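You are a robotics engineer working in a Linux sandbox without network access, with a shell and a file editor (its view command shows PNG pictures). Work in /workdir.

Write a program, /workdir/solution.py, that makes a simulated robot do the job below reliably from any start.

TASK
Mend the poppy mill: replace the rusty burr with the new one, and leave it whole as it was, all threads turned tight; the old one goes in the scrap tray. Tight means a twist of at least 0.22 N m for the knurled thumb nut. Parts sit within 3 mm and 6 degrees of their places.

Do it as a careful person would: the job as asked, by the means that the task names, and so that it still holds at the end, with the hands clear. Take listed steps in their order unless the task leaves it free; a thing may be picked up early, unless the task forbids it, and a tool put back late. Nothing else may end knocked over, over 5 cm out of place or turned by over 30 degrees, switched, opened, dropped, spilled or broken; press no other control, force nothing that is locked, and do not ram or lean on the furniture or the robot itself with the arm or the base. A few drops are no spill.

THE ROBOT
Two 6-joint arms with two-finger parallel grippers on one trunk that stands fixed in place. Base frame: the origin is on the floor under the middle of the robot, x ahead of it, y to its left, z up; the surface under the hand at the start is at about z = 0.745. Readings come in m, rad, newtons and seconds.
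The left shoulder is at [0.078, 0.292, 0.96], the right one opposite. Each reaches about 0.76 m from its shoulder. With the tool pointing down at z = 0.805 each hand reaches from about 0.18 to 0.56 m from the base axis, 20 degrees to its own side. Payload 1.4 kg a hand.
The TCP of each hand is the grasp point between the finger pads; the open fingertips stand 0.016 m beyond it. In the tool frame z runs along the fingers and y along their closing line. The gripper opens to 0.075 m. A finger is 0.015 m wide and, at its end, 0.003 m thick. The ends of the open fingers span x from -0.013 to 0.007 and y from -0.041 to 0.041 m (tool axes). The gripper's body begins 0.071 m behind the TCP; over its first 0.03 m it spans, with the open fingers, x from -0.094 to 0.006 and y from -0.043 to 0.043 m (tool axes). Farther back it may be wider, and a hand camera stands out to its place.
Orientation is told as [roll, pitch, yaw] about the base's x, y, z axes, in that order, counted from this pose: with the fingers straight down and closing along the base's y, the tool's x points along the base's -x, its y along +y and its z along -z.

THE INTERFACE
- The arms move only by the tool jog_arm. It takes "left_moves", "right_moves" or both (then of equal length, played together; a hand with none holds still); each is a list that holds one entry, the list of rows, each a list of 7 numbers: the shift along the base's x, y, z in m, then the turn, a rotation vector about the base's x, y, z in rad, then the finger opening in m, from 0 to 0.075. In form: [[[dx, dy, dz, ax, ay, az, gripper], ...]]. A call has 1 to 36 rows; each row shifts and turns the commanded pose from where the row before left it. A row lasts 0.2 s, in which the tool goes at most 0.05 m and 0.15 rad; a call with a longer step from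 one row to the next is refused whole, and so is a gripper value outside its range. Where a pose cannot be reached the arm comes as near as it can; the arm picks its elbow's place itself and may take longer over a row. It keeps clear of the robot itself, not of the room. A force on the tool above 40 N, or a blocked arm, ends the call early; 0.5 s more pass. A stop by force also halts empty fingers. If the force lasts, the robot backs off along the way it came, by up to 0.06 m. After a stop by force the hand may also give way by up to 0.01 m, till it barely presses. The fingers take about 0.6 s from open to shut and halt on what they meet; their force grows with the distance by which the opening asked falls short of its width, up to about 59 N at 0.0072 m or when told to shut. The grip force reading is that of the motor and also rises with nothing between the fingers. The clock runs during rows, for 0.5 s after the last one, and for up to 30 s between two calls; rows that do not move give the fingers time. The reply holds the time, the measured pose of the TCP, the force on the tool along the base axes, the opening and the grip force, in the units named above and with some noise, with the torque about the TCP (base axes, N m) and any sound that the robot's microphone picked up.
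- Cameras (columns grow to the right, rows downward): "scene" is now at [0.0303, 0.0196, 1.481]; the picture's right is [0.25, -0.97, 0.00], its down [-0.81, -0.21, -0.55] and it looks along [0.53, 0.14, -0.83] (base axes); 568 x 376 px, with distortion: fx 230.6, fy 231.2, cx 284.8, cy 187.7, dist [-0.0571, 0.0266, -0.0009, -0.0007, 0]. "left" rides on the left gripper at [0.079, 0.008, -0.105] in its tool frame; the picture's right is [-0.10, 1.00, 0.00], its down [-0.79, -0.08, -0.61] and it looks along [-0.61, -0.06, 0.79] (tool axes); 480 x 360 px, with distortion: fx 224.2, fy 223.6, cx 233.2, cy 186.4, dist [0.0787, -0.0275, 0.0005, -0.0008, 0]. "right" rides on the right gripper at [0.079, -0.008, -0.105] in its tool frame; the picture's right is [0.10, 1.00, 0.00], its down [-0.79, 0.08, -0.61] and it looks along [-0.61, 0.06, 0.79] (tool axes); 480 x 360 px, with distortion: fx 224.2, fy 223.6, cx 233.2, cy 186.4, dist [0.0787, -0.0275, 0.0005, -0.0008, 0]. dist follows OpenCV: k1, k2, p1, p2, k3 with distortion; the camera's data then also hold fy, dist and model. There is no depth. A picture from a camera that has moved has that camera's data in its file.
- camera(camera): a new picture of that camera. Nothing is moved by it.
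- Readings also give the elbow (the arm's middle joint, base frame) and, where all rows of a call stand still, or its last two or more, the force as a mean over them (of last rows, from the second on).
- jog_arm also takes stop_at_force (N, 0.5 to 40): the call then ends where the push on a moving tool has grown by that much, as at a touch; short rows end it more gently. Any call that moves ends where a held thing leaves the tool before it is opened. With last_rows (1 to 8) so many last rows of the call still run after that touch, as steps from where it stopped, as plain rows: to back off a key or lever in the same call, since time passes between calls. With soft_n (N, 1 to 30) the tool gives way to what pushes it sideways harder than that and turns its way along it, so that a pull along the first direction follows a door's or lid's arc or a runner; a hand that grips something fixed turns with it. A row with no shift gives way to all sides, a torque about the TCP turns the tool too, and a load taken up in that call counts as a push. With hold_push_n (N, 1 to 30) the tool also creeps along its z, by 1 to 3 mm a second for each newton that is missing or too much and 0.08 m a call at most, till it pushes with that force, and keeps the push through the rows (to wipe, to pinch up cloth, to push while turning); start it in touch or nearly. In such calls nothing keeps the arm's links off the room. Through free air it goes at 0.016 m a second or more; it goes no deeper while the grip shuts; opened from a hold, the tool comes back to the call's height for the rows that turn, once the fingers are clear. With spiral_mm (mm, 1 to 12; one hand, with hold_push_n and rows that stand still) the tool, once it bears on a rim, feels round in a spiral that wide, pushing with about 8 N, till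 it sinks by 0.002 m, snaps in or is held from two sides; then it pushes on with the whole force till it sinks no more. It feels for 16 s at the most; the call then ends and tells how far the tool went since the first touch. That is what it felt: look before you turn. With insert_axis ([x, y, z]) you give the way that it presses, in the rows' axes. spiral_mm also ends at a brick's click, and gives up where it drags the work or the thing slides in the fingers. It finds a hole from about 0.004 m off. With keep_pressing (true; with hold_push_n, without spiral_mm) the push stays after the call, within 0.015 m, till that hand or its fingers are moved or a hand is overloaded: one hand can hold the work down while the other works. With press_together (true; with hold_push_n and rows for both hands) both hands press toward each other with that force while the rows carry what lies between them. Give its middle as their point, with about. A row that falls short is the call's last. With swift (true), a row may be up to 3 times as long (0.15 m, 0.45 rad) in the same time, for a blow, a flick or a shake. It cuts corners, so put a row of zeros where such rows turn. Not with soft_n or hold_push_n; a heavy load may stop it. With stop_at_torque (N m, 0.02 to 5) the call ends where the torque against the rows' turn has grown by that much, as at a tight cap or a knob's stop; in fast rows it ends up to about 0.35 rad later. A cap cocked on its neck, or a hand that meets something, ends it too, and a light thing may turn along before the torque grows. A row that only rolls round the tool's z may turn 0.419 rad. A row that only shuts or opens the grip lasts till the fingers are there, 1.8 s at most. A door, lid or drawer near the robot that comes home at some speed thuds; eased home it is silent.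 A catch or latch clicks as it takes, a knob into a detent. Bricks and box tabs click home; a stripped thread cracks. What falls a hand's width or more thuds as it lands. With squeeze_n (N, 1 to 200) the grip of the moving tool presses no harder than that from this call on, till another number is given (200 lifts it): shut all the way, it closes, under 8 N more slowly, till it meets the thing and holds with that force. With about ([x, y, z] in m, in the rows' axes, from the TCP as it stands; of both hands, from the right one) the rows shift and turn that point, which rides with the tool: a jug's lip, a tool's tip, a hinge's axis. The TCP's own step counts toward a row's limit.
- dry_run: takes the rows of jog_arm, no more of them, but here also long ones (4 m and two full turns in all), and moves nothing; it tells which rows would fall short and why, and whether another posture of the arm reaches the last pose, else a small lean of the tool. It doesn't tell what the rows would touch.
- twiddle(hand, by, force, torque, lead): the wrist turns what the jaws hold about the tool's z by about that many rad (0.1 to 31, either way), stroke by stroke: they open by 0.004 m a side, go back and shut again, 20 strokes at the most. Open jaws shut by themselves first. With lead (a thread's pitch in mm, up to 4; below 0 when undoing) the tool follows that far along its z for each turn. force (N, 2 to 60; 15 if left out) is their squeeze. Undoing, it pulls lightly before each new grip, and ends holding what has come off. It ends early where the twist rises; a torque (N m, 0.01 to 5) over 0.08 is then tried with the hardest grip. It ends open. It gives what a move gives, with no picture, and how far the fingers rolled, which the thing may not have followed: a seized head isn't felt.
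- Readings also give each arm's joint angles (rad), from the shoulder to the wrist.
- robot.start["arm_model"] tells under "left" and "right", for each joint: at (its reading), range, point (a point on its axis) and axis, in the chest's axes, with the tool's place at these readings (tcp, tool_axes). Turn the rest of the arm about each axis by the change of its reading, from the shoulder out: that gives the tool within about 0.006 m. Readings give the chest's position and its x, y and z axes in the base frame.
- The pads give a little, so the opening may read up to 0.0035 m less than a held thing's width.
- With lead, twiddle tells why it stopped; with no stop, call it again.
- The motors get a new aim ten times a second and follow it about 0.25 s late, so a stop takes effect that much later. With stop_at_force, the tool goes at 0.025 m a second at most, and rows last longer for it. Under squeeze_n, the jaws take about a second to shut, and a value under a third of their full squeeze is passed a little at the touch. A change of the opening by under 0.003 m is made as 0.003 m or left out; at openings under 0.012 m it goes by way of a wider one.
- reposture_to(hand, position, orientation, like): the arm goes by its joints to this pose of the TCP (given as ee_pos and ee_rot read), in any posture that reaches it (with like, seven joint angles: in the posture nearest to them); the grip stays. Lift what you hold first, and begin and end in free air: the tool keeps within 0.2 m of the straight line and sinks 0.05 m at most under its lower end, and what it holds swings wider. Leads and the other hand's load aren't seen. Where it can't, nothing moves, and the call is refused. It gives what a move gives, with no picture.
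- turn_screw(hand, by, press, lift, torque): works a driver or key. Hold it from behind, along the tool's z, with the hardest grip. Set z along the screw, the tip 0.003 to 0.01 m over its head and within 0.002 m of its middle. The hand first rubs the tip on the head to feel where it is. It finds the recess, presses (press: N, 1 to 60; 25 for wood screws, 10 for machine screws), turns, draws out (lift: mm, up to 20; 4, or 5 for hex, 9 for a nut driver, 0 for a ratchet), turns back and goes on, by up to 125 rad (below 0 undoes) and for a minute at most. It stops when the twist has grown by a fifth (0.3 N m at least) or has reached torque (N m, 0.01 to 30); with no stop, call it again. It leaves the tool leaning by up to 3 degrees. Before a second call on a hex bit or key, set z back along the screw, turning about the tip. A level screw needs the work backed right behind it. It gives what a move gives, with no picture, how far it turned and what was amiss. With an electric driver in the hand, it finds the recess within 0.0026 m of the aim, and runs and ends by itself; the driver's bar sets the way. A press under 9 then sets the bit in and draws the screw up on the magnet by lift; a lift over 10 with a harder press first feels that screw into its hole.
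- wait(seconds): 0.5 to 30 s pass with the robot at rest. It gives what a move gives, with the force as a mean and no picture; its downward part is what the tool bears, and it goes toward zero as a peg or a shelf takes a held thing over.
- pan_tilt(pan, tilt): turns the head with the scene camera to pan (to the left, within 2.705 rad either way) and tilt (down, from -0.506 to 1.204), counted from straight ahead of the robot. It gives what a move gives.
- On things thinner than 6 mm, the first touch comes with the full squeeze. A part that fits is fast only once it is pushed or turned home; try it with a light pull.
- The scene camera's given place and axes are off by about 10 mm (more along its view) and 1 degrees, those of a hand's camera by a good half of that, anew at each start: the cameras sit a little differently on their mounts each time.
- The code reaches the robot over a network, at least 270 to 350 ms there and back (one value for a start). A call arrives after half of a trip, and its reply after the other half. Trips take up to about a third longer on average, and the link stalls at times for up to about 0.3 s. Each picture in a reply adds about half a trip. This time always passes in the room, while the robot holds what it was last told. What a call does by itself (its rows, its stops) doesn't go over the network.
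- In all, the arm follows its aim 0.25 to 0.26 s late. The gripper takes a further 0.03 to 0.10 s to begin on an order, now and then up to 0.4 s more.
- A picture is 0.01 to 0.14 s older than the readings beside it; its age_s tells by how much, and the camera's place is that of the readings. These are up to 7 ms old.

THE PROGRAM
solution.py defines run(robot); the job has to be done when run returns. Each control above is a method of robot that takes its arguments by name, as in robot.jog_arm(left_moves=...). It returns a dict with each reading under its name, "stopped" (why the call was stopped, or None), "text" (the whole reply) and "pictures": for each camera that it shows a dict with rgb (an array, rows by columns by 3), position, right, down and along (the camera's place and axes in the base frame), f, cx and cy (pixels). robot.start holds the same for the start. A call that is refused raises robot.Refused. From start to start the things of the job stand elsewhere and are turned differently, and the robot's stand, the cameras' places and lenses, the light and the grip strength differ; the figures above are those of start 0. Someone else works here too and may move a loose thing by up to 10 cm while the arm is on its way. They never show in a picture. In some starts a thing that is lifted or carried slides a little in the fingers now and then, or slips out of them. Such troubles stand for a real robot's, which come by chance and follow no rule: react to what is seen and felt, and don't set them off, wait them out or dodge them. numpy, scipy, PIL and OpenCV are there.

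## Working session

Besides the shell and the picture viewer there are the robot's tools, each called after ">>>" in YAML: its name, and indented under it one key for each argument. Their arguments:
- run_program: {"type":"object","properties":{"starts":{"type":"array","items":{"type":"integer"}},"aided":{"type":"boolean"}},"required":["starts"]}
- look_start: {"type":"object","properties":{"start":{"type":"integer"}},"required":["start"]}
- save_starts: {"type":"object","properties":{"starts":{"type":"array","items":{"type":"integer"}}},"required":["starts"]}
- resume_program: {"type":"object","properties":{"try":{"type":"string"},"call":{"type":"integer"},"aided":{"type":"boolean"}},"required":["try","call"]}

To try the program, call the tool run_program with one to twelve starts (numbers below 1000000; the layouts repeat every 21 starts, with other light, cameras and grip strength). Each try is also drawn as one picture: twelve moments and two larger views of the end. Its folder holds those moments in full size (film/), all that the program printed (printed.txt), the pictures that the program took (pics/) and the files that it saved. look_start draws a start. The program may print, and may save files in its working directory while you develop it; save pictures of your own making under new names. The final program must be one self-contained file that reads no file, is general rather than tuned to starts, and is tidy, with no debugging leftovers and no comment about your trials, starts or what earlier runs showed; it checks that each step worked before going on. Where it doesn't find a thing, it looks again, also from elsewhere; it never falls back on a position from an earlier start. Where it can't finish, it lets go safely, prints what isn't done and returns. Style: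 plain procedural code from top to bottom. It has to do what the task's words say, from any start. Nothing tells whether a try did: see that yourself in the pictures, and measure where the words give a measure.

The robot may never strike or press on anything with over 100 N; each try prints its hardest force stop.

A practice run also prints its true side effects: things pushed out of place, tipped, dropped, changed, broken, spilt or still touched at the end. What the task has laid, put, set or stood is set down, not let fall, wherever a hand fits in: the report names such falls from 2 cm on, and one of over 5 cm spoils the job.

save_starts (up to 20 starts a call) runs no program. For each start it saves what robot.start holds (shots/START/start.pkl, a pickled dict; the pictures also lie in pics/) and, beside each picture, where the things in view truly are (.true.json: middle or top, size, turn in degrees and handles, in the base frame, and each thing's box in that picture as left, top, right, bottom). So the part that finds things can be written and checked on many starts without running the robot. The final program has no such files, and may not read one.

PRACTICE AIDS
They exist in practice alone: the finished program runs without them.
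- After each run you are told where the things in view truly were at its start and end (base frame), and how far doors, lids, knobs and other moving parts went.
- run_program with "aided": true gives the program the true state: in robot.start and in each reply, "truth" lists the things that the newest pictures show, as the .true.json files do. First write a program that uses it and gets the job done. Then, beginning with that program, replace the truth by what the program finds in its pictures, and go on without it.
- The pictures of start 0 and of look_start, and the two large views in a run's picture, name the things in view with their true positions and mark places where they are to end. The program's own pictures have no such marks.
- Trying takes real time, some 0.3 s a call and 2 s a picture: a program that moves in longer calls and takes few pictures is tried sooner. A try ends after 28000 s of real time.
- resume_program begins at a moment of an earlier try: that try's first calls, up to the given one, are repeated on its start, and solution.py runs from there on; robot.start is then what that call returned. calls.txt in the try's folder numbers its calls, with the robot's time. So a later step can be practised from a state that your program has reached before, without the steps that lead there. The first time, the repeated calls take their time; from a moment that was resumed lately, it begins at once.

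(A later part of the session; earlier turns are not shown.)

```bash
cd /workdir && cat src/c_plan.py && sed -n 1,370p src/d_steps.py
```

```text
# ---------------------------------------------------------------- choosing attitudes and spots

def obstacles(ignored):
    """Upright cylinders (x, y, radius, top) round all that stands on the table but the ignored
    things. Of an ignored mill the crank's knob still counts."""
    solids = [(thing, cones(thing)) for thing in world.things
              if thing.place == "table" and thing is not world.foot and thing not in ignored]
    mill = mill_shape()
    solids.append((mill, mill.extras[-1:] if world.foot in ignored else cones(mill)))
    rows = [[*(thing.p + thing.R @ middle)[:2], max(r0, r1) * (1 if thing.power == 2 else 1.35), thing.p[2] + top]
            for thing, parts in solids for middle, (r0, _, r1, top) in parts]
    return np.array(rows + [[*world.board[:2], 0.115, 0.012]] * (world.new not in ignored)).reshape(-1, 4)


def clearance(points, cylinders):
    beside = norm(points[:, None, :2] - cylinders[:, :2], axis=2) - cylinders[:, 2]
    return np.maximum(beside, points[:, 2:] - cylinders[:, 3]).min(initial=1.0)


def opening_for(part):
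    return min(part.width + 0.022, WIDE_OPEN)


def hand_points(opening):
    return np.r_[BODY, both_fingers(subdivide(np.r_[FINGER, FINGER_ROOT], 3)[0], opening)]


def room_to_body(arm, q, hand):
    """How far the hand is from the robot's own stand and shoulders, as the robot reckons it."""
    p, R, _ = forward(arm, q)
    points = p + (GRIP_POINT + hand) @ R.T
    return (points[:, 0] - np.where(points[:, 2] < STAND_TOP, STAND_FRONT, SHOULDER_FRONT)).min()


def attitudes(arm, part, place, choices, on_mill=False):
    """Those of the choices (yaw, lean) in which the hand can take a part at a place and lift it
    straight up without touching anything else, roomy ones first. More room is asked for where the
    part is yet to be laid, as it may come to lie a little off."""
    spare = 0.0 if on_mill or place is part.p else 0.008
    cylinders = obstacles([part, world.foot] if on_mill else [part])
    hand = hand_points(opening_for(part))
    p = place + part.grip * UP
    top = (AXLE_TOP + 0.009 if on_mill else 0.09) + part.grip
    cramped = []
    for yaw, lean in choices:
        R = attitude(yaw, lean)
        if abs(wrap(yaw - bearing(arm, p))) > 120 * DEG or clearance(p + hand @ R.T, cylinders) < 0.006 + spare:
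            continue
        q, room_above = joints_for(arm, np.r_[p[:2], top], R)
        q, room = joints_for(arm, p, R, q) if room_above > 0 else (q, 0.0)
        if room_to_body(arm, q, hand) < spare:
            continue
        room = min(room, room_above) - 5 * spare
        if room > 0.1:
            yield yaw, lean
        elif room > 0.01:
            cramped.append((-room, yaw, lean))
    for _, yaw, lean in sorted(cramped):
        yield yaw, lean


def first(options, what):
    for option in options:
        return option
    raise Trouble(f"there is no way to {what}")


def sideways(arm, p, leans):
    """Choices with the hand turned across the arm, where it reaches far although it leans back."""
    yaws = (95, 100, 104, 107, 110, 112, 114, 85, 70, -95, -104, -110, 50, -70, 25, -50, 0, -25)
    return [(bearing(arm, p) + yaw * DEG, lean) for lean in leans for yaw in yaws]


def ahead(arm, p, leans):
    yaws = (0, 15, -15, 30, -30, 50, -50, 70, -70, 90, -90, 110, -110)
    return [(bearing(arm, p) + yaw * DEG, lean) for yaw in yaws for lean in leans]


def astride(crank_yaw):
    """Choices with the crank between the fingers and the hand leaning clear of its knob."""
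    ways = ((0, 0), (180, 0), (0, 8), (180, 8), (180, -10), (0, 15), (180, 15), (180, -20), (0, 22), (0, 28), (180, -28))
    return [(crank_yaw + (side + skew) * DEG, lean * DEG) for skew in (0, 10, -10, 22, -22) for side, lean in ways]


def mill_attitude(part):
    """The hopper is held with the crank between the fingers. For all else the hand leans back, so
    that the axle passes in front of it and the camera looks down along the axle."""
    arm, place = world.left, world.foot.p + part.seat * UP
    choices = sideways(arm, place, np.array([-20, -26]) * DEG)
    if part is world.hopper:
        choices = astride(yaw_of(part.R if part.place == "mill" else world.runner.R))
    return first(attitudes(arm, part, place, choices, True), f"reach the {part.name} on the mill")


def free_spots(part, near):
    """Places on the bare table in front of the mill with room for a part and the fingers, nearest first.
    The tall hopper stays out of the hand's way at the mill, and all stays off the spot for the right hand."""
    cylinders = obstacles([])
    if part is not world.old and world.old.place == "mill":
        cylinders = np.r_[cylinders, [[*world.handover[:2], 0.11 if part.extras else 0.04, 1]]]
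    if part.extras:
        cylinders = np.r_[cylinders, [[*world.foot.p[:2], 0.15, 1]]]
    spots = np.mgrid[0.26:0.43:0.02, -0.16:0.47:0.02, 0:1].reshape(3, -1).T
    spots = spots[np.argsort(norm(spots - near, axis=1))]
    return [spot for spot in spots if clearance(spot[None] - UP, cylinders) > part.width / 2 + 0.04]


def gaze(arm, target, yaw, lean, height):
    """Bring the hand to where its camera sees a point just short of the finger tips, or as near
    to that as the arm reaches. The yaw is counted from the arm's own direction."""
    out = bearing(arm, target)
    R = attitude(out + yaw, lean)
    beside = np.array([0.018, 0.0, 0.0])
    ray = R @ (beside - arm.camera_p)
    p = target - R @ beside
    p = p + ray * (height - p[2]) / ray[2]
    hand, cylinders = hand_points(WIDE_OPEN), obstacles([])
    for shift in sorted(np.arange(-0.4, 0.15, 0.01), key=abs):
        place = p + shift * heading(out)
        while clearance(place + hand @ R.T, cylinders) < 0.012:
            place = place + 0.01 * UP
        q, room = joints_for(arm, place, R)
        if room > 0.05 and room_to_body(arm, q, hand) > 0.01:
            return travel(arm, place, R)
    raise Trouble(f"the {arm.name} hand finds no place to look from")


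def rest(arm):
    travel(arm, np.array([0.24, 0.47 * arm.side, 0.22]), attitude(0.6 * arm.side, 0.1))


# ---------------------------------------------------------------- finding things

def find_from_head(things):
    for pan, tilt in ((0.1, 0.95), (0.45, 0.9), (-0.3, 0.9), (0.1, 0.75)):
        read(world.robot.pan_tilt(pan=pan, tilt=tilt))
        view = look_from_head()
        for thing in things:
            thing.p = np.array([0.45, 0.05, BOARD_FLOOR * (thing is world.new)])
            score, thing.p, thing.R = sweep(view, thing, (0.21, 0.48))
            if score > 0.55:
                things = [other for other in things if other is not thing]
        if not things:
            return
    raise Trouble("the " + " and the ".join(thing.name for thing in things) + " cannot be found")


def calibrate(arm, thing, height, angles):
    """Look at a thing from several sides (yaw, lean) to learn the arm's errors. Gives the views."""
    views, mounted = [], False
    for number, (yaw, lean) in enumerate(angles * 2):
        gaze(arm, thing.p + 0.25 * height * UP, yaw * DEG * arm.side, lean * DEG, height + (0 if views else 0.035))
        mounted = mounted or calibrate_camera(arm)
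        if mounted:
            view = look(arm)
            views += [view] * sight(arm, view, thing, 0.12 * (number > len(views)))
        if len(views) == len(angles):
            return views
    raise Trouble(f"the {arm.name} camera does not make out the {thing.name}")


def find_crank(views):
    sightings = [(measure_yaw(view, world.hopper, np.pi), yaw_of(world.hopper.R)) for view in views]
    score, yaw = max(sightings)
    if not score:
        raise Trouble("the crank cannot be made out")
    world.hopper.R = turn(yaw * UP)


def check_mill(arm):
    """A picture that shows the mill where it stood, taken from where the hand is."""
    for _ in range(2):
        view = look(arm)
        if arm.part:
            sight_held(arm, view)
        if sight(arm, view, world.foot):
            world.foot.doubt = 0.0
            return view
    world.foot.doubt = 0.01
    raise Trouble("the mill is not seen where it stood")


def find_on_table(arm, thing):
    """Look for a thing from where the hand is, then from above and from other sides."""
    for yaw, lean, reach in ((None, None, 0.02), (0, 5, 0.12), (60, 0, 0.12), (-60, 0, 0.2)):
        if yaw is not None:
            gaze(arm, thing.p, yaw * DEG, lean * DEG, 0.21)
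        view = look(arm)
        if sight(arm, view, thing, reach):
            return view
    if thing.seat and not in_tray(thing):
        thing.place = "lost"
    raise Trouble(f"the {thing.name} cannot be found")


# ---------------------------------------------------------------- taking and leaving parts

def grasp(arm, part):
    """Shut the fingers on a part, which settles between them. Tells whether they hold it, and
    not so deep that they could have caught the part under it as well."""
    set_fingers(arm, 0.0)
    deep = part.place == "mill" and arm.p[2] < part.p[2] + part.grip - 0.0028
    if deep or not -0.0045 < arm.width - part.width < 0.0008:
        set_fingers(arm, opening_for(part))
        return False
    closing, axis = arm.R[:, 1], part.R[:, 2]
    R = turn(np.cross(closing, axis) * (closing @ axis)) @ part.R
    middle = arm.R.T @ (part.p + part.grip * axis - arm.p) * [1, 0, 1]
    arm.hold_R = arm.R.T @ R
    arm.hold_p = middle - part.grip * arm.hold_R[:, 2]
    arm.part, arm.hold_share, arm.checked_at, part.place, part.holder = part, 0.0, None, "hand", arm
    set_joints(arm, arm.q)
    return True


def release(arm, place, p):
    """Ease off first, or the hand would shoot on when the fingers open."""
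    set_fingers(arm, 0.0)
    part, arm.part, arm.load, arm.checked_at = arm.part, None, 0.0, None
    part.place, part.p, part.R, part.doubt = place, p, turn(yaw_of(part.R) * UP), 3 * MM
    world.stack += [part] * (place == "mill")
    set_fingers(arm, opening_for(part))


def held_pose(arm, place, yaw):
    """The hand's pose, at a given yaw, that has the held part upright at a place."""
    R = turn((yaw + yaw_of(arm.part.R) - yaw_of(arm.R)) * UP) @ arm.hold_R.T
    return place - R @ arm.hold_p, R


def held_lean(arm):
    axis = arm.hold_R[:, 2]
    return np.arctan2(-axis[0], -axis[2])


def set_down(arm, place, yaw):
    """Lower the held part until it bears on what is under it, let go, and see that it lies there."""
    part = arm.part
    if norm(part.p - place) > 0.02:
        travel(arm, *held_pose(arm, place + 0.012 * UP, yaw))
    go(arm, *held_pose(arm, place - MM * UP, yaw), step=0.008, push=2.5)
    press(arm, 7)
    release(arm, "table", np.r_[part.p[:2], place[2]])
    go(arm, arm.p + (part.bands[-1, 3] - part.grip + 0.03) * UP, arm.R)
    find_on_table(arm, part)


def laying(arm, spot, lean):
    """Choices for the hand that sets down a part held at a lean."""
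    return sideways(arm, spot, [lean])[:3] if lean < -12 * DEG else ahead(arm, spot, [lean])


def parking(arm, part, near):
    """Spots and yaws at which the held part can be set down."""
    for spot in free_spots(part, near):
        for yaw, _ in attitudes(arm, part, spot, laying(arm, spot, held_lean(arm))):
            if not part.extras or norm(spot + 0.07 * heading(yaw + yaw_of(part.R) - yaw_of(arm.R)) - world.foot.p) > 0.2:
                yield spot, yaw


def any_attitude(arm, part):
    """Attitudes in which a part can be taken as it lies, only to lay it somewhere else."""
    choices = [choice for leans in ((26, 32), (12, 0, -15), (40, -22, -30)) for choice in ahead(arm, part.p, np.array(leans) * DEG)]
    return attitudes(arm, part, part.p, astride(yaw_of(part.R)) if part.extras else choices)


def pick_up(arm, part, choose):
    """Take a part from the table in an attitude that choose() gives for it as it lies. On the spares
    board the fingers stay above its rim, and higher still with each try. Tells whether there was an attitude."""
    rise = 0.0015
    for _ in range(6):
        choice = next(choose(), None)
        if choice is None:
            return False
        aimed_at, aimed_yaw, R = part.p, yaw_of(part.R), attitude(*choice)
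        hover = part.p + part.grip * part.R[:, 2] + (part.bands[-1, 3] - part.grip + 0.03) * UP
        travel(arm, hover, R)
        view = find_on_table(arm, part)
        if part.marks is not None:
            R_known = part.R
            measure_yaw(view, part, np.pi if part.extras else np.pi / 2)
            if part.extras and abs(wrap(yaw_of(part.R) - aimed_yaw)) < 7 * DEG:
                part.R = R_known
        if norm(part.p - aimed_at) > 0.015 or abs(wrap(yaw_of(part.R) - aimed_yaw)) > 6 * DEG:
            continue
        if norm(arm.p - hover) > 0.03:
            travel(arm, hover, R)
        arm.opening = opening_for(part)
        boarded = part is world.new and part.p[2] > 0
        reach_down(arm, part.p + part.grip * part.R[:, 2] + rise * boarded * UP, R, 2 * MM if boarded else 5 * MM)
        if grasp(arm, part):
            go(arm, arm.p + 0.015 * UP, arm.R, step=0.01, free=False)
            return True
        rise = min(rise + 0.0015, 0.004)
    raise Trouble(f"the {part.name} cannot be picked up")


# ---------------------------------------------------------------- taking the mill apart

def above_seat(part):
    return world.foot.p + min(part.p[2] + part.grip + 0.03, AXLE_TOP + 0.012 + part.grip) * UP


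def grip_on_mill(part):
    """Grip the topmost part of the mill. Gives the yaw at which the hand can lift it."""
    arm = world.left
    yaw, lean = mill_attitude(part)
    for _ in range(4):
        travel(arm, above_seat(part), attitude(yaw, lean))
        view = check_mill(arm)
        if part.marks is not None and not part.extras:
            measure_yaw(view, part, np.pi / 2)
        arm.opening = opening_for(part)
        go_exactly(arm, part.p + part.grip * UP, attitude(yaw, lean), 2 * MM, step=0.015)
        if grasp(arm, part):
            world.stack.pop()
            return yaw
    raise Trouble(f"the {part.name} cannot be gripped")


def loosen(part):
    """Raise the gripped part a little, pulling harder by steps. Tells whether it came."""
    arm, height = world.left, part.p[2]
    pose = held_pose(arm, world.foot.p + (height + 0.008) * UP, yaw_of(arm.R))
    for pull in (12, 18) if part is world.cap else (4, 8, 12):
        go(arm, *pose, step=0.004, push=-pull)
        if part.p[2] < height + 0.005 and pull > 4:
            rock(arm, -pull)
        if part.p[2] > height + 0.005:
            return True
    return False


def pull_off(part):
    """Lift the topmost part off the axle. Tells whether it came; if not, it is let go again."""
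    arm, place, untouched = world.left, part.p, part.holder is None
    yaw = grip_on_mill(part)
    if untouched:
        note_yaws(part)
    if not loosen(part):
        release(arm, "mill", place)
        return False
    lift_clear(part, yaw)
    check_mill(arm)
    return True


def lift_clear(part, yaw):
    arm = world.left
    for pull in (0, 3, 7, 18 if part is world.cap else 9):
        go(arm, *held_pose(arm, world.foot.p + (AXLE_TOP + 0.009) * UP, yaw), step=0.015, push=-pull, free=False)
        if part.p[2] > AXLE_TOP + 0.002:
            return
    raise Trouble(f"the {part.name} does not come off")


def note_yaws(part):
    """A part on the mill tells how its pins or holes have turned its neighbour. The runner's pins
    show that more exactly than the hopper's loose crank."""
    if part is world.hopper:
        world.hopper_yaw, world.runner.R = yaw_of(part.R), turn(yaw_of(part.R) * UP)
    if part is world.runner:
        play = wrap(yaw_of(part.R) - world.hopper_yaw, np.pi)
        world.hopper.R = turn(play * (abs(play) < 10 * DEG) * UP) @ world.hopper.R
        world.hopper_yaw = yaw_of(part.R)
    if part is world.old:
        world.foot.R = turn(yaw_of(part.R) * UP)


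def park(part, near):
    arm = world.left
    set_down(arm, *first(parking(arm, part, near), f"park the {part.name}"))


def nut_strokes():
    """The yaws between which the hand can swing round the nut, and the lean that this takes."""
    arm, p = world.left, world.foot.p + 0.142 * UP
    out = bearing(arm, p)
    options = ((out - span * DEG, out + span * DEG, lean * DEG)
               for room in (0.22, 0.12, 0.03) for span in (105, 90, 75, 60, 45) for lean in (0, 8, 14, 20, 26, 32)
               if all(joints_for(arm, p + rise * UP, attitude(out + share * span * DEG, lean * DEG))[1] > room
                      for share, rise in ((1, 0), (-1, 0), (0, 0.03), (0.5, 0), (-0.5, 0))))
    return first(options, "turn the nut")


def swing(arm, p, yaw, lean, swing_step, **options):
    """Turn the hand about an upright axis through a point."""
    out = bearing(arm, p)
    path = [arm.q]
    for share in np.linspace(0, 1, 13)[1:]:
        between = (1 - share) * (out + wrap(yaw_of(arm.R) - out)) + share * yaw
        path.append(joints_for(arm, p, attitude(between, lean), path[-1])[0])
    drive(arm, pace(arm, path, 0.06, swing_step), swift=True, **options)


def grip_nut(yaw, lean):
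    """Swing the open hand to a yaw and shut it on the nut. The hand aims off by as much as it
    missed the nut before."""
    arm, nut = world.left, world.nut
    p = nut.p + NUT_GRIP * UP
    set_fingers(arm, 0.062)
    if abs(wrap(yaw - yaw_of(arm.R))) > 0.1:
        swing(arm, p + world.nut_aim, yaw, lean, 0.42, free=False)
        world.nut_aim = np.clip(world.nut_aim + 0.8 * (p - arm.p), -0.008, 0.008)
    if norm(p - arm.p) > 0.003:
        go_exactly(arm, p, attitude(yaw, lean), 0.002)
    set_fingers(arm, 0.0)
    if abs(arm.width - nut.width) > 0.004:
        raise Trouble("the nut is not between the fingers")


def reach_nut(lean):
    arm = world.left
    R = attitude(bearing(arm, world.nut.p), lean)
    travel(arm, world.foot.p + 0.17 * UP, R)
    check_mill(arm)
    arm.opening = 0.062
    go(arm, world.nut.p + NUT_GRIP * UP, R, step=0.015)
    world.nut_aim = np.zeros(3)


def unscrew():
    """Turn the nut a little past the end of its thread. On the last stroke the hand pulls lightly,
    as a freed nut that sinks back onto the thread locks there."""
    arm, nut = world.left, world.nut
    low, high, lean = nut_strokes()
    reach_nut(lean)
    turns = (loose_seat(nut) - nut.p[2]) / PITCH + 0.25
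    strokes = int(np.ceil(2 * np.pi * turns / (high - low)))
    for pull in [0.0] * (strokes - 1) + [0.004]:
        grip_nut(low, lean)
        nut.p = np.r_[nut.p[:2], min(nut.p[2] + PITCH * turns / strokes, loose_seat(nut))]
        swing(arm, nut.p + (NUT_GRIP + pull) * UP, low + 2 * np.pi * turns / strokes, lean, 0.3, free=False)
    set_fingers(arm, opening_for(nut))


def take_off(part):
    """Take the topmost part off the mill and leave it on the table."""
    if part.place == "mill":
        if part is world.nut and part.p[2] < loose_seat(part) - 1e-6:
            unscrew()
        if not pull_off(part):
            if part is world.nut:
                part.p = part.p - 0.25 * PITCH * UP
            raise Trouble(f"the {part.name} does not come loose")
    if part.place == "hand" and part is world.old:
        set_down(world.left, *first(handover_spots(), "hand over the rusty burr"))
    if part.place == "hand":
        park(part, world.foot.p - 0.12 * heading(bearing(world.left, world.foot.p)))


# ---------------------------------------------------------------- the rusty burr

def tray_attitude(leans, spare):
    """An attitude in which the right hand reaches over the scrap tray with a length to spare."""
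    arm = world.right
    p = world.tray.p + 0.06 * UP + spare * heading(bearing(arm, world.tray.p))
    return first((choice for choice in ahead(arm, p, leans) if joints_for(arm, p, attitude(*choice))[1] > 0.03),
                 "reach the scrap tray")


def tray_lean():
    return tray_attitude(np.array([24, 30, 36, 42]) * DEG, 0.025)[1]


def handover_spots():
    """Spots, with the left hand's yaw, where that hand can leave the rusty burr and the right one can take it."""
    left, right = world.left, world.right
    left_lean, right_lean = held_lean(left) if left.part else -20 * DEG, tray_lean()
    for spot in free_spots(world.old, world.handover):
        if any(attitudes(right, world.old, spot, ahead(right, spot, [right_lean]))):
            for yaw, _ in attitudes(left, world.old, spot, laying(left, spot, left_lean)):
                yield spot, yaw


def take_over_rusty_burr():
    """Get the rusty burr into the right hand. Where that cannot reach it, the left one brings it nearer."""
    left, right, burr = world.left, world.right, world.old
    for _ in range(2):
        rest(left)
        calibrate(right, burr, 0.09, [(0, 10), (-30, 25)])
        gaze(right, world.tray.p, 0, 20 * DEG, 0.12)
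        find_on_table(right, world.tray)
        if pick_up(right, burr, lambda: attitudes(right, burr, burr.p, ahead(right, burr.p, [tray_lean()]))):
            sight_held(right, look(right))
            return
        rest(right)
        if pick_up(left, burr, lambda: any_attitude(left, burr)):
            set_down(left, *first(handover_spots(), "hand over the rusty burr"))
    raise Trouble("the right hand cannot reach the rusty burr")


def scrap_rusty_burr():
    arm, burr, tray = world.right, world.old, world.tray
    if not in_tray(burr):
        take_over_rusty_burr()
        for _ in range(4):
            aimed_at, yaw = tray.p, tray_attitude([held_lean(arm)], 0.0)[0]
            travel(arm, *held_pose(arm, tray.p + 0.045 * UP, yaw))
```

```bash
cd /workdir && sed -n 371,741p src/d_steps.py; cat ed.py go.sh
```

```text
            find_on_table(arm, tray)
            if norm(tray.p - aimed_at) < 0.015:
                break
        go_exactly(arm, *held_pose(arm, tray.p + 0.016 * UP, yaw), 1.5 * MM, step=0.02)
        set_down(arm, tray.p + TRAY_FLOOR * UP, yaw)
    if not in_tray(burr):
        raise Trouble("the rusty burr is not in the scrap tray")
    burr.place = "tray"
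    rest(arm)


# ---------------------------------------------------------------- building the mill up

def keyed_yaw(part):
    """The yaw that a part has to have on the mill, and the turn after which it looks the same."""
    if part is world.new:
        return yaw_of(world.foot.R), np.pi
    if part is world.runner:
        return world.crank_yaw, np.pi
    if part is world.hopper:
        return yaw_of(world.runner.R), 2 * np.pi
    return None


def fetch(part, yaw, lean):
    """Pick a part up so that it suits the mill with the hand in the given attitude. Where it
    cannot be taken like that as it lies, first lay it somewhere better."""
    arm, key = world.left, keyed_yaw(part)

    def suitable():
        choices = sideways(arm, part.p, [lean])
        if key:
            choices = [(yaw + yaw_of(part.R) - key[0] + extra + slack * DEG, lean)
                       for slack in (0, 5, -5) for extra in np.arange(0, 6, key[1])]
            choices.sort(key=lambda choice: wrap(choice[0] - bearing(arm, part.p)) < 0)
        return attitudes(arm, part, part.p, choices if part.p[0] < 0.46 else [])

    def better_spots():
        for spot in free_spots(part, part.p):
            for next_yaw, _ in attitudes(arm, part, spot, sideways(arm, spot, [lean])[:2]):
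                choices = ahead(arm, spot, [held_lean(arm)])
                if key:
                    lay = next_yaw - yaw + key[0] - yaw_of(part.R) + yaw_of(arm.R)
                    choices = [(lay + extra, held_lean(arm)) for extra in np.arange(0, 6, key[1])]
                for lay_yaw, _ in attitudes(arm, part, spot, choices):
                    yield spot, lay_yaw

    for _ in range(3):
        if pick_up(arm, part, suitable):
            return
        if not pick_up(arm, part, lambda: any_attitude(arm, part)):
            break
        view = look(arm)
        if sight_held(arm, view) and part is world.new:
            measure_held_yaw(view)
        set_down(arm, *first(better_spots(), f"lay the {part.name} within reach"))
    raise Trouble(f"the {part.name} is out of reach")


def measure_held_yaw(view):
    arm = world.left
    if measure_yaw(view, arm.part, 15 * DEG):
        arm.hold_R = arm.R.T @ arm.part.R


def thread_on(part, yaw):
    """Get the held part over the tip of the axle: look at both, then feel round the best guess."""
    arm, foot = world.left, world.foot
    radius = part.bands[:, 2].max()
    offsets = [(radius + 0.014) * heading(yaw)] + [(radius + 0.025) * heading(yaw + side * np.pi / 2) for side in (1, -1)]
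    poses = [held_pose(arm, foot.p + offset + (AXLE_TOP + 0.009) * UP, yaw) for offset in offsets + [np.zeros(3)]]
    travel(arm, *first((pose for pose in poses if joints_for(arm, *pose)[1] > 0.01), "reach the axle"))
    view = check_mill(arm)
    if part is world.new:
        measure_yaw(masked(view, [part, altered(mill_shape(), bands=mill_shape().bands[-1:])]), foot, 15 * DEG)
    if part in (world.new, world.runner):
        measure_held_yaw(view)
    above = (AXLE_TOP + 0.006) * UP
    go(arm, *held_pose(arm, foot.p + above + 0.002 * UP, yaw), step=0.02)
    for offset in np.r_[np.zeros((2, 3)), circle(6) * 1.7 * MM, circle(10) * 3.2 * MM]:
        for _ in range(2):
            check_mill(arm)
            miss = foot.p + offset + above - part.p
            if norm(miss) > 0.005 or norm(part.R[:2, 2]) > 2 * DEG:
                go(arm, *held_pose(arm, foot.p + offset + above, yaw), step=0.01)
            nudge(arm, arm.p + foot.p + offset + above - part.p, 0.5 * MM, 2.5 * MM)
            if norm(miss[:2]) < 0.004:
                break
        for _ in range(4):
            height = part.p[2]
            dip(arm, max(height - AXLE_TOP, 0) + 0.007, push=2.5)
            if part.p[2] > height - MM or part.p[2] < AXLE_TOP - 0.005:
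                break
        if part.p[2] < AXLE_TOP - 0.005:
            return
        dip(arm, part.p[2] - above[2], push=-1)
    raise Trouble(f"the {part.name} does not go onto the axle")


def lower(height, yaw):
    """Slide the held part down the axle, to about a height, till it bears on something."""
    arm = world.left
    if arm.part.p[2] > height + 0.016:
        go(arm, *held_pose(arm, world.foot.p + (height + 0.008) * UP, yaw), step=0.015, free=False)
    go(arm, *held_pose(arm, world.foot.p + height * UP, yaw), step=0.004, push=3)
    press(arm, 8)


def try_on_pins(seat, yaw):
    """Hold the part above its pins, turn it to a yaw and work it down. Gives the height at which it stays."""
    arm, above = world.left, world.foot.p + (seat + PIN + 0.008) * UP
    rising = arm.part.p[2] < above[2]
    go(arm, *held_pose(arm, above, yaw_of(arm.R)), step=0.005 if rising else 0.015, push=-3 * rising, free=False)
    go(arm, *held_pose(arm, above, yaw), free=False)
    lower(seat + 0.002, yaw)
    rock(arm, 12)
    press(arm, 8)
    return arm.part.p[2]


def drop_onto_pins(seat, yaw):
    """The held part is first set on top of its pins, turned out of line, so that the drop onto them
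    can be told from that height."""
    arm, above = world.left, world.foot.p + (seat + PIN + 0.008) * UP
    rooms = {extra: joints_for(arm, *held_pose(arm, above, yaw + extra * DEG))[1] for extra in (0, 3, -3, 6, -6, 9, -9, 14, -14)}
    on_pins = try_on_pins(seat, yaw + max((14, -14), key=rooms.get) * DEG)
    for extra in (extra * DEG for extra, room in rooms.items() if room > -0.03):
        height = try_on_pins(seat, yaw + extra)
        if height < on_pins - 0.6 * PIN:
            return
        on_pins = max(on_pins, height)
    raise Trouble(f"the {arm.part.name} does not drop onto its pins")


def slide_home(part, seat):
    arm, key = world.left, keyed_yaw(part)
    yaw = yaw_of(arm.R) + (wrap(key[0] - yaw_of(part.R), key[1]) if key else 0)
    if part in (world.new, world.hopper):
        return drop_onto_pins(seat, yaw)
    lower(seat, yaw)
    for push in (16, 24, 30):
        if part.p[2] < seat + 0.006 and (part is not world.cap or world.cap_fast):
            return
        rock(arm, push)
    raise Trouble(f"the {part.name} does not go home")


def put_on(part):
    """Put a part on the mill. One that has slipped down the axle is gripped there and set home."""
    arm, seat = world.left, loose_seat(part)
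    if part.place == "mill":
        grip_on_mill(part)
    else:
        yaw, lean = mill_attitude(part)
        fetch(part, yaw, lean)
        thread_on(part, yaw)
    slide_home(part, seat)
    release(arm, "mill", world.foot.p + seat * UP)
    go(arm, above_seat(part), arm.R, step=0.02)
    view = check_mill(arm)
    if part is world.runner:
        part.R = turn(world.crank_yaw * UP)
        measure_yaw(view, part, 20 * DEG)


def twist(arm):
    """The clockwise torque on what the hand holds, from how far the wrist falls short of its aim."""
    return STIFFNESS[5] * (arm.side * (arm.q + arm.bias - arm.command)[5] - arm.friction[5])


def screw_down():
    arm, nut = world.left, world.nut
    low, high, lean = nut_strokes()
    reach_nut(lean)
    turns = FREE_TURNS - (nut.p[2] - nut.seat) / PITCH
    while turns < FREE_TURNS + 3:
        grip_nut(high, lean)
        yaw, felt = high, 0.0
        while yaw > low + 0.01:
            safe = 2 * np.pi * (FREE_TURNS - 0.9 - turns)
            step = min(yaw - low, 0.25 if felt > 0.16 else max(safe, 0.8))
            yaw, turns = yaw - step, turns + step / (2 * np.pi)
            nut.p = np.r_[nut.p[:2], max(nut.p[2] - PITCH * step / (2 * np.pi), nut.seat)]
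            swing(arm, nut.p + NUT_GRIP * UP, yaw, lean, 0.3, free=False)
            if turns > FREE_TURNS - 1:
                send(arm, [arm.command])
            felt = twist(arm)
            if felt > TWIST:
                set_fingers(arm, opening_for(nut))
                if turns < FREE_TURNS - 2:
                    raise Trouble("the nut binds too high up")
                nut.p = world.foot.p + nut.seat * UP
                return
    raise Trouble("the nut does not get tight")


def finish():
    gaze(world.left, world.foot.p + 0.08 * UP, 0, 15 * DEG, 0.2)
    check_mill(world.left)
    rest(world.left)


# ---------------------------------------------------------------- when a step goes wrong

def on_axle(part):
    return norm((part.p - world.foot.p)[:2]) < 0.007 and part.p[2] < AXLE_TOP


def empty_hand(arm):
    """Set down what the hand holds, on the mill if it is nearly home there, and take the hand away."""
    part = arm.part
    if part and on_axle(part) and part.p[2] < loose_seat(part) + 0.015:
        press(arm, 5)
        release(arm, "mill", world.foot.p + loose_seat(part) * UP)
    elif part:
        if on_axle(part):
            lift_clear(part, yaw_of(arm.R))
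        set_down(arm, *first(parking(arm, part, arm.p), f"set down the {part.name}"))
    set_fingers(arm, max(arm.width, 0.062))
    rest(arm)
    settle(arm)


def let_go(arm):
    """Lower what the hand holds until it bears on anything, open the fingers and take the hand away."""
    for _ in range(10):
        height = arm.p[2]
        if arm.part:
            dip(arm, 0.02, push=4)
        if arm.p[2] > height - 0.005:
            break
    arm.part = None
    set_fingers(arm, WIDE_OPEN)
    rest(arm)


def find_mill():
    """Look at the mill afresh, as it may have been moved or turned. Gives the view."""
    arm = world.left
    gaze(arm, world.foot.p + 0.05 * UP, 0, 10 * DEG, 0.22)
    view = find_on_table(arm, world.foot)
    if world.hopper.place == "mill":
        find_crank([view])
    return view


def find_on_axle(view, part):
    """Whether a lost part has slid down the axle, onto its seat or onto the tips of the pins there."""
    doubt = np.diag(np.repeat([1.5 * MM, 0.002], 3) ** 2)
    share, height = max((fit(view, altered(part, p=world.foot.p + height * UP, R=np.eye(3), extras=[]), doubt)[0], height)
                        for height in loose_seat(part) + np.array([0, PIN]))
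    if share < 0.65:
        return False
    part.place, part.p, part.R = "mill", world.foot.p + height * UP, turn(yaw_of(part.R) * UP)
    world.stack.append(part)
    if part is world.hopper:
        find_crank([view])
    return True


def find_fallen(part):
    """Look for a lost part on the table, first under where it was last."""
    arm, under = part.holder or world.left, part.p * [1, 1, 0]
    spots = sorted(np.mgrid[0.28:0.56:0.26, -0.24:0.54:0.25, 0:1].reshape(3, -1).T, key=lambda spot: norm(spot - under))
    for spot, yaw, reach in [(under, 0, 0.06), (under, 70, 0.12), (under, -70, 0.12)] + [(spot, 0, 0.16) for spot in spots]:
        part.p, part.R, part.doubt = spot, turn(yaw_of(part.R) * UP), 0.02
        if spot[1] * arm.side < -0.15:
            rest(arm)
            arm = world.left if arm is world.right else world.right
        gaze(arm, spot, yaw * DEG, 5 * DEG, 0.21)
        view = look(arm)
        if (part is world.hopper and sight_tipped(view, reach)) or sight(arm, view, part, reach):
            part.place = "table"
            return rest(arm)
    part.p = under
    raise Trouble(f"the {part.name} cannot be found")


def stand_hopper_up():
    arm, hopper = world.left, world.hopper
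    if not pick_up(arm, hopper, lambda: any_attitude(arm, hopper)):
        raise Trouble("the tipped hopper is out of reach")
    sight_held(arm, look(arm))
    park(hopper, hopper.p)


def recover():
    """Get back to a known state, with the hands empty and every part found."""
    for arm in sorted((world.left, world.right), key=lambda arm: arm.part is None):
        empty_hand(arm)
    if world.crank_yaw is not None:
        view = find_mill()
        for part in world.things:
            if part.place == "lost" and not (norm((part.p - world.foot.p)[:2]) < 0.03 and find_on_axle(view, part)):
                find_fallen(part)
        if world.hopper.R[2, 2] < np.cos(TIPPED / 2):
            stand_hopper_up()


# ---------------------------------------------------------------- the job

def set_up(robot):
    world.robot = robot
    world.left, world.right = make_arm(robot.start, "left", 1), make_arm(robot.start, "right", -1)
    make_things()
    read(robot.start)
    for arm in (world.left, world.right):
        arm.command = arm.q
        p, R, _ = forward(arm, arm.q)
        view = make_view(robot.start["pictures"][arm.name])
        arm.camera_p, arm.camera_R = R.T @ (view.p - p) - GRIP_POINT, R.T @ view.R
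        arm.stated_camera_R = arm.camera_R


def survey():
    rest(world.right)
    rest(world.left)
    world.crank_yaw = None
    find_from_head([world.foot, world.new, world.tray])
    world.foot.R, world.new.doubt, world.tray.doubt = np.eye(3), 0.015, 0.015
    move_mill(world.foot.p)
    world.board = world.new.p
    find_crank(calibrate(world.left, world.foot, 0.195, [(0, 10), (-55, 12), (-105, -12), (50, 12), (105, -20)]))
    world.crank_yaw = yaw_of(world.hopper.R)
    world.handover = np.array([0.3, -0.08, 0.0])
    world.handover = first(handover_spots(), "hand over the rusty burr")[0]


def plan():
    """The steps of the job, each with what it acts on and the words for it."""
    parts = [world.runner, world.hopper, world.collar, world.nut, world.cap]
    steps = [(survey, [], "finding the things")]
    steps += [(take_off, [part], f"taking off the {part.name}") for part in parts[::-1] + [world.old]]
    steps += [(scrap_rusty_burr, [], "putting the rusty burr in the scrap tray")]
    steps += [(put_on, [part], f"putting on the {part.name}") for part in [world.new] + parts]
    steps.insert(-1, (screw_down, [], "turning the nut tight"))
    return steps + [(finish, [], "checking the mill")]


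def attempt(step, parts):
    """Do a step, up to six times. Tells whether it worked."""
    for number in range(6):
        try:
            if number:
                recover()
            step(*parts)
            return True
        except (Trouble, world.robot.Refused, np.linalg.LinAlgError) as trouble:
            print(f"Trouble: {trouble}.")
    return False


def give_up(undone):
    print("Not done: " + ", ".join(undone) + ".")
    for arm in sorted((world.left, world.right), key=lambda arm: arm.part is None):
        for way_out in (empty_hand, let_go, let_go):
            try:
                way_out(arm)
                break
            except (Trouble, world.robot.Refused, np.linalg.LinAlgError) as trouble:
                print(f"The {arm.name} hand is not clear yet: {trouble}.")


def run(robot):
    set_up(robot)
    steps = plan()
    for number, (step, parts, _) in enumerate(steps):
        if not attempt(step, parts):
            give_up([words for _, _, words in steps[number:]])
            return
    print("The mill is mended and the rusty burr is in the scrap tray.")
import glob
def rep(old,new,count=1):
    hits=[f for f in sorted(glob.glob('/workdir/src/*.py')) if old in open(f).read()]
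    n=sum(open(f).read().count(old) for f in hits)
    assert n==count or (count==0 and n),(n,old[:70])
    for f in hits:
        s=open(f).read().replace(old,new); open(f,'w').write(s)
def func(name,new):
    import re
    for f in sorted(glob.glob('/workdir/src/*.py')):
        s=open(f).read(); m=re.search(r'^def '+name+r'\(.*?(?=^\S|\Z)',s.replace('\n','\n'),re.S|re.M)
        if m:
            a=m.start(); m2=re.search(r'^\S',s[a+1:],re.M); k=s.index('\n',a); m2=re.search(r'^\S',s[k:],re.M); b=k+m2.start() if m2 else len(s)
            open(f,'w').write(s[:a]+(new.strip('\n')+('\n\n\n' if m2 else '\n') if new.strip() else '')+s[b:]); return
    raise KeyError(name)
#!/bin/bash
# go.sh 'arguments of dev.run'
printf "import sys\nsys.path.insert(0,'/workdir')\nimport dev\n$2\ndef run(robot):\n    dev.run(robot,$1)\n" > /workdir/solution.py
```

```bash
cd /workdir && cat > /tmp/e6.py <<'E'
import sys; sys.path.insert(0,'/workdir')
from ed import *
rep('''    turns = FREE_TURNS - (nut.p[2] - nut.seat) / PITCH
''','''    turns, felt = FREE_TURNS - (nut.p[2] - nut.seat) / PITCH, 0.0
''')
rep('''        yaw, felt = high, 0.0
''','''        yaw = high
''')
rep('''            felt = twist(arm)
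''','''            felt = max(twist(arm), felt * (turns > FREE_TURNS - 0.5))
''')
E
python /tmp/e6.py; cat /tmp/grab2.py; cat dev.py | head -120
```

```text
import sys,pickle,copy,glob; sys.path.insert(0,'/workdir')
import dev,replay,numpy as np,hooks,contextlib,io
from types import SimpleNamespace as NS
out=[]
def grab(d):
    def patch(sol,r):
        sh=sol.sight_held; W=sol.world; pend=[]
        def s(arm,view):
            a=copy.deepcopy(NS(**{k:v for k,v in vars(arm).items() if k!='part'})); p=copy.deepcopy(NS(**{k:v for k,v in vars(arm.part).items() if k!='holder'}))
            pend[:]=[dict(run=d,n=r.n,view=NS(**{**vars(view),'rgb':view.rgb.astype(np.uint8),'logs':None}),arm=a,part=p)]
            return sh(arm,view)
        sol.sight_held=s; sight=sol.sight
        def g(arm,view,thing,reach=0.0):
            ok=sight(arm,view,thing,reach)
            if ok and thing is W.foot and pend and pend[0]['n']==r.n and arm.part and hooks.TRUE[arm.part.name] in r.seen:
                t=r.seen[hooks.TRUE[arm.part.name]]; m=r.truth['poppy mill foot']
                c=np.array(t['centre'])-np.r_[m['centre'][:2],.745]+W.foot.p
                o=pend.pop(); o['true']=arm.R.T@(c-arm.p); o['tilt']=t['tilt']; o['R']=arm.R; o['got']=arm.hold_p+arm.hold_R[:,2]*hooks.HALF[arm.part.name]/1000; o['share']=arm.hold_share
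                if sum(x['run']==d and x['part'].name==o['part'].name and abs(x['n']-r.n)<45 for x in out)<3: out.append(o)
            return ok
        sol.sight=g
    L=open(d+'/log.txt').read().split('\n')
    at=[int(l.split()[0]) for l in L if '=== step 8' in l]
    if at:
        with contextlib.redirect_stdout(io.StringIO()): replay.replay(d[5:],at[0],own=True,patch=patch,out='/tmp/replay%s.txt'%sys.argv[1])
for d in sorted(glob.glob('runs/%s_*'%sys.argv[1])): grab(d); print(d,len(out),flush=True)
pickle.dump(out,open('/tmp/held%s.pkl'%sys.argv[1],'wb'))
"""development harness: builds sol.py, records, keeps checkpoints, replays and logs"""
import sys,os,pickle,importlib.util,traceback,time,glob
import numpy as np, cv2
from scipy.spatial.transform import Rotation as Rot
np.set_printoptions(precision=1,suppress=True,linewidth=220)
def source(): return ''.join(open(f).read() for f in sorted(glob.glob('/workdir/src/*.py')))
def load(text=None):
    path='/tmp/sol_%d.py'%os.getpid()
    open(path,'w').write(text or source())
    spec=importlib.util.spec_from_file_location('sol',path); m=importlib.util.module_from_spec(spec); spec.loader.exec_module(m); return m
class End(BaseException): pass
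class Refused(Exception): pass
def folder(run): return sorted(glob.glob(f"/workdir/runs/{run}*"),key=len)[0]
def records(folder):
    out=[]
    with open(folder+'/rec.pkl','rb') as f:
        while True:
            try: out.append(pickle.load(f))
            except Exception: return out
def pack(r):
    r=dict(r); r['pictures']={k:{**p,'rgb':cv2.imencode('.png',p['rgb'],[cv2.IMWRITE_PNG_COMPRESSION,1])[1]} for k,p in r.get('pictures',{}).items()}; return r
def unpack(r):
    r=dict(r); r['pictures']={k:{**p,'rgb':cv2.imdecode(p['rgb'],1)} for k,p in r.get('pictures',{}).items()}; return r
class Robot:
    """live, or replaying a record whose first entry is call n0"""
    def __init__(s,live=None,old=None,n0=0,save=None):
        s.live=live; s.old=old; s.n=s.n0=n0; s.f=open(save,'wb') if save else None
        s.Refused=live.Refused if live else Refused; s.truth={}; s.seen={}; s.t=0; s.last=None; s.log=print
        s.start=unpack(old[0][2]) if old else live.start; s.put('start',{'n0':n0},s.start)
    def put(s,k,kw,r):
        if s.f: pickle.dump((k,kw,pack(r)),s.f); s.f.flush()
        s.t=r.get('time_s',s.t); s.reply=r
        if 'left_width' in r: s.last=r
        if r.get('pictures'):
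            s.seen={t['name']:t for t in r.get('truth',[]) if 'centre' in t}; s.truth.update(s.seen)
    def spy(s):
        if s.live and s.spying: r=s.live.camera(camera='scene'); s.n+=1; s.put('spy',{},r); return True
    spying=False
    def __getattr__(s,k):
        def call(**kw):
            if s.live: r=getattr(s.live,k)(**kw)
            else:
                while s.n+1-s.n0<len(s.old) and s.old[s.n+1-s.n0][0]=='spy': s.n+=1
                if s.n+1-s.n0>=len(s.old): raise End('end of record')
                k0,kw0,r=s.old[s.n+1-s.n0]
                if k0!=k or any((h+'_moves' in kw)!=(h+'_moves' in kw0) for h in('left','right')): raise End(f'replay diverges at {s.n+1}: {k0} vs {k}')
                r=unpack(r)
            s.n+=1; s.put(k,kw,r)
            x=' | '.join(l for l in r.get('text','').split('\n') if l and not l.startswith(('time_s','left_','right_','chest','head pan','left j','right j','stops so')))
            if k=='jog_arm' and (r['stopped'] or x): s.log('  !!',x[:260])
            return r
        return call
def save_state(sol,r,index,path):
    w={k:v for k,v in vars(sol.world).items() if k!='robot'}; pickle.dump(dict(world=w,index=index,n=r.n,truth=r.truth),open(path,'wb'))
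STATE=('p','R','place','left_at')
def load_state(sol,r,path):
    """the saved state, with the constants of the present code"""
    st=pickle.load(open(path,'rb')); W=sol.world; start=pickle.load(open('/workdir/shots/0/start.pkl','rb'))
    class R0: pass
    R0.start=start; sol.set_up(R0); fresh=dict(vars(W)); vars(W).update(st['world']); W.robot=r; r.truth={**st['truth'],**r.truth}
    for k,v in fresh.items():
        if hasattr(v,'bands'):
            old=getattr(W,k); vars(old).update({a:b for a,b in vars(v).items() if a not in STATE and (a in CONST or a not in vars(old))})
        elif hasattr(v,'side'):
            old=getattr(W,k); vars(old).update({a:b for a,b in vars(v).items() if a not in vars(old) or a in('low','high')})
    if 'doubt' not in vars(pickle.load(open(path,'rb'))['world']['old']):
        for t in W.things:
            if t.place=='table' and t is not W.foot: t.doubt=.015 if t in(W.new,W.tray) else .003; t.p=np.r_[t.p[:2],.006*(t is W.new)]
    if not hasattr(W,'cap_fast'): W.cap_fast=W.cap.place=='mill'
    return st['index']
CONST=('bands','hue','seat','grip','width','bore','marks','power','weight','extras')
def play(sol,r,f,state=None,main=None,keep=True,until=None,draw=None,data=None,stop=None):
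    import hooks
    first=load_state(sol,r,state) if state else 0
    hooks.install(sol,r,f,draw,stop,data); plan,attempt=sol.plan,sol.attempt; count=[first]
    def counted(step,parts):
        if keep: save_state(sol,r,count[0],f'state_{r.n}.pkl')
        if until is not None and count[0]>=until: raise End(f'before step {until}')
        r.log('=== step',count[0]); count[0]+=1; return attempt(step,parts)
    sol.attempt=counted; sol.plan=lambda:plan()[first:]
    if state: sol.set_up=lambda robot:None
    try: (main or (lambda sol,r:sol.run(r)))(sol,r)
    except End as e: print('End',e); print('End',e,file=f)
    except Exception as e: traceback.print_exc(file=f,limit=-3); print('EXC',repr(e)[:200])
    f.flush()
def run(robot,resume=None,main=None,patch=None,spy=False,**options):
    text=source(); open('sol.py','w').write(text); sol=load(text); t=time.time()
    r=Robot(robot,None,resume[1] if resume else 0,'rec.pkl')
    r.spying=spy
    if patch: patch(sol,r)
    play(sol,r,open('log.txt','w'),resume and f'{folder(resume[0])}/state_{resume[1]}.pkl',main,**options)
    print('calls',r.n,'t',r.t,'real',round(time.time()-t))
```

```bash
cd /workdir && export OMP_NUM_THREADS=1 && cat > /tmp/evh.py <<'E'
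import sys,pickle,copy; sys.path.insert(0,'/workdir')
import dev,numpy as np,hooks
from types import SimpleNamespace as NS
sol=dev.load()
D=pickle.load(open('/tmp/held037.pkl','rb'))+pickle.load(open('/tmp/held034.pkl','rb'))
for i,o in enumerate(D):
    e=(o['R']@(o['got']-o['true']))*1e3
    o['e']=e
import collections
for name in sorted({o['part'].name for o in D}):
    S=[o for o in D if o['part'].name==name]
    e=np.array([o['got']-o['true'] for o in S])*1e3
    h=np.array([np.hypot(*o['e'][:2]) for o in S])
    print(name,len(S),'mean',e.mean(0),'sd',e.std(0),'xy pct',np.percentile(h,[50,80,95,100]),'share',np.round(np.percentile([o['share'] for o in S],[0,10,50])*100))
for i,o in enumerate(D):
    if np.hypot(*o['e'][:2])>2.3: print(i,o['run'],o['n'],o['part'].name,'hand',(o['got']-o['true'])*1e3,'share %.2f'%o['share'],'prev %.2f'%o['arm'].hold_share,'tilt',o['tilt'])
E
python /tmp/evh.py
```

```text
cap 56 mean [ 1.1 -0.5 -2.4] sd [1.9 0.8 1.8] xy pct [1.2 2.4 4.  4.6] share [63. 73. 84.]
collar 46 mean [ 0.9 -0.5 -1.5] sd [0.6 1.1 0.5] xy pct [1.1 1.6 2.6 3.5] share [62. 64. 71.]
hopper 59 mean [-0.3 -0.2 -0.3] sd [1.9 0.8 1.9] xy pct [1.6 3.3 4.2 4.9] share [59. 59. 74.]
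new burr 44 mean [ 1.4 -0.2 -2.5] sd [1.4 1.3 0.9] xy pct [1.7 2.2 3.2 3.6] share [82. 89. 97.]
nut 46 mean [ 1.7 -0.5 -2.7] sd [0.8 0.9 0.5] xy pct [1.3 1.8 2.4 3.3] share [69. 79. 85.]
runner 49 mean [ 1.2 -1.2 -0.9] sd [0.9 1.3 0.6] xy pct [1.6 2.6 4.  5.6] share [78. 79. 88.]
0 runs/037_start11 238 new burr hand [ 1.9 -3.3 -3.4] share 0.90 prev 0.00 tilt 1
2 runs/037_start11 274 runner hand [-0.  -5.4 -0.9] share 0.78 prev 0.00 tilt 2
5 runs/037_start11 309 hopper hand [-3.2  0.1  0.7] share 0.72 prev 0.00 tilt 1
7 runs/037_start11 347 collar hand [ 0.1 -3.  -0.8] share 0.68 prev 0.00 tilt 2
9 runs/037_start11 372 nut hand [ 1.5 -2.4 -3. ] share 0.82 prev 0.00 tilt 1
31 runs/037_start18 243 new burr hand [ 0.7  2.3 -2.9] share 0.82 prev 0.00 tilt 0
44 runs/037_start18 502 cap hand [-3.3 -0.8 -1. ] share 0.84 prev 1.00 tilt 1
45 runs/037_start18 512 cap hand [-2.4 -0.8 -2.4] share 0.68 prev 0.84 tilt 2
48 runs/037_start19 261 runner hand [ 3.4 -2.6 -0.9] share 0.98 prev 0.00 tilt 2
50 runs/037_start19 285 hopper hand [-5.1 -0.6  3.4] share 0.59 prev 0.00 tilt 3
51 runs/037_start19 287 hopper hand [-4.3  0.1  3.1] share 0.59 prev 0.59 tilt 1
52 runs/037_start19 298 hopper hand [-3.2  0.5  3.2] share 0.59 prev 0.59 tilt 1
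53 runs/037_start19 332 hopper hand [-3.1  0.3  3.9] share 0.59 prev 0.59 tilt 1
54 runs/037_start19 338 hopper hand [-3.7 -0.   2.7] share 0.59 prev 0.59 tilt 1
55 runs/037_start19 346 hopper hand [-3.6 -0.7  3.6] share 0.59 prev 0.59 tilt 1
56 runs/037_start19 379 hopper hand [-3.3  0.2  3.2] share 0.59 prev 0.59 tilt 1
57 runs/037_start19 387 hopper hand [-2.9 -0.1  3.5] share 0.59 prev 0.59 tilt 1
58 runs/037_start19 397 hopper hand [-3.3  0.3  3.1] share 0.59 prev 0.59 tilt 1
65 runs/037_start2 224 new burr hand [-2.3  1.9 -2.3] share 1.00 prev 0.00 tilt 1
68 runs/037_start2 270 runner hand [ 2.7 -0.3 -0. ] share 0.92 prev 0.00 tilt 1
79 runs/037_start21 233 new burr hand [-1.3  1.  -3. ] share 1.00 prev 0.00 tilt 1
81 runs/037_start21 245 new burr hand [-0.2  2.5 -2.2] share 1.00 prev 1.00 tilt 3
82 runs/037_start21 279 runner hand [ 2.5 -2.5 -0. ] share 0.94 prev 0.00 tilt 2
104 runs/037_start22 361 nut hand [ 1.9 -2.5 -3.2] share 0.80 prev 0.00 tilt 1
118 runs/037_start26 468 nut hand [ 3.4  0.9 -3.1] share 0.83 prev 0.00 tilt 2
126 runs/037_start29 341 runner hand [ 3. -3.  0.] share 0.95 prev 0.00 tilt 3
127 runs/037_start29 343 runner hand [ 1.7 -2.1 -0.8] share 0.95 prev 0.95 tilt 1
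137 runs/037_start3 220 new burr hand [ 2.9  1.9 -3.9] share 0.97 prev 0.00 tilt 5
143 runs/037_start3 351 hopper hand [ 2.7 -0.3 -3.1] share 0.76 prev 0.65 tilt 2
144 runs/037_start3 359 hopper hand [ 2.1  0.9 -2.9] share 0.76 prev 0.76 tilt 2
145 runs/037_start3 400 hopper hand [ 2.5  0.2 -3.9] share 0.71 prev 0.76 tilt 1
146 runs/037_start3 404 hopper hand [ 2.5  0.3 -4. ] share 0.71 prev 0.71 tilt 2
147 runs/037_start3 414 hopper hand [ 2.2 -0.1 -3.1] share 0.71 prev 0.71 tilt 0
148 runs/037_start3 446 hopper hand [ 2.2  0.  -3.4] share 0.71 prev 0.71 tilt 0
149 runs/037_start3 456 hopper hand [ 1.4  0.  -3.8] share 0.71 prev 0.71 tilt 1
150 runs/037_start3 464 hopper hand [ 2.1  1.1 -3.6] share 0.71 prev 0.71 tilt 2
161 runs/037_start30 298 runner hand [ 0.4 -3.6 -0.8] share 0.82 prev 0.00 tilt 2
163 runs/037_start30 321 hopper hand [ 1.9 -0.2 -2.6] share 0.95 prev 0.00 tilt 1
165 runs/037_start30 362 collar hand [ 1.8 -3.2 -0.8] share 0.85 prev 0.00 tilt 2
173 runs/034_start10 268 runner hand [ 1.4 -5.6 -0.8] share 0.88 prev 0.00 tilt 3
175 runs/034_start10 292 hopper hand [-1.8 -2.3  0.2] share 0.83 prev 0.00 tilt 2
177 runs/034_start10 332 collar hand [ 2.4 -1.7 -1. ] share 0.74 prev 0.00 tilt 1
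196 runs/034_start13 242 new burr hand [-2.5  0.3 -2.6] share 0.97 prev 0.00 tilt 1
198 runs/034_start13 294 runner hand [ 2.5 -2.7  1. ] share 0.95 prev 0.00 tilt 2
203 runs/034_start13 370 collar hand [-0.5 -2.2 -2.2] share 0.69 prev 0.00 tilt 1
225 runs/034_start15 277 runner hand [ 2.3 -1.  -0.2] share 0.91 prev 0.00 tilt 2
234 runs/034_start15 471 cap hand [ 0.7 -0.7 -8.4] share 0.82 prev 0.90 tilt 0
235 runs/034_start15 482 cap hand [ 4.9 -1.2 -5.6] share 0.73 prev 0.82 tilt 9
236 runs/034_start15 520 cap hand [ 5.3 -1.5 -4.5] share 0.73 prev 0.73 tilt 10
237 runs/034_start15 531 cap hand [ 4.6 -1.5 -5. ] share 0.73 prev 0.73 tilt 10
238 runs/034_start15 541 cap hand [ 4.8 -0.8 -5.4] share 0.73 prev 0.73 tilt 9
239 runs/034_start15 571 cap hand [ 4.7 -1.1 -5.3] share 0.73 prev 0.73 tilt 9
240 runs/034_start15 579 cap hand [ 4.9 -0.9 -4.7] share 0.73 prev 0.73 tilt 10
241 runs/034_start15 589 cap hand [ 4.7 -1.4 -4.8] share 0.73 prev 0.73 tilt 9
242 runs/034_start15 617 cap hand [ 5.  -1.7 -5. ] share 0.73 prev 0.73 tilt 8
243 runs/034_start15 625 cap hand [ 4.4 -1.  -4.6] share 0.73 prev 0.73 tilt 9
246 runs/034_start16 266 new burr hand [ 2.6 -2.3 -4.8] share 0.97 prev 0.00 tilt 3
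248 runs/034_start16 302 runner hand [ 1.6 -2.3 -0.3] share 0.85 prev 0.00 tilt 2
250 runs/034_start16 326 hopper hand [-1.2 -2.6 -0. ] share 0.74 prev 0.00 tilt 1
254 runs/034_start16 390 nut hand [ 3.3 -2.2 -2.3] share 0.88 prev 0.00 tilt 0
260 runs/034_start17 402 runner hand [ 1.9 -2.  -0.2] share 0.88 prev 0.00 tilt 3
289 runs/034_start7 266 runner hand [ 1.7 -2.3 -0.6] share 0.95 prev 0.00 tilt 2
```

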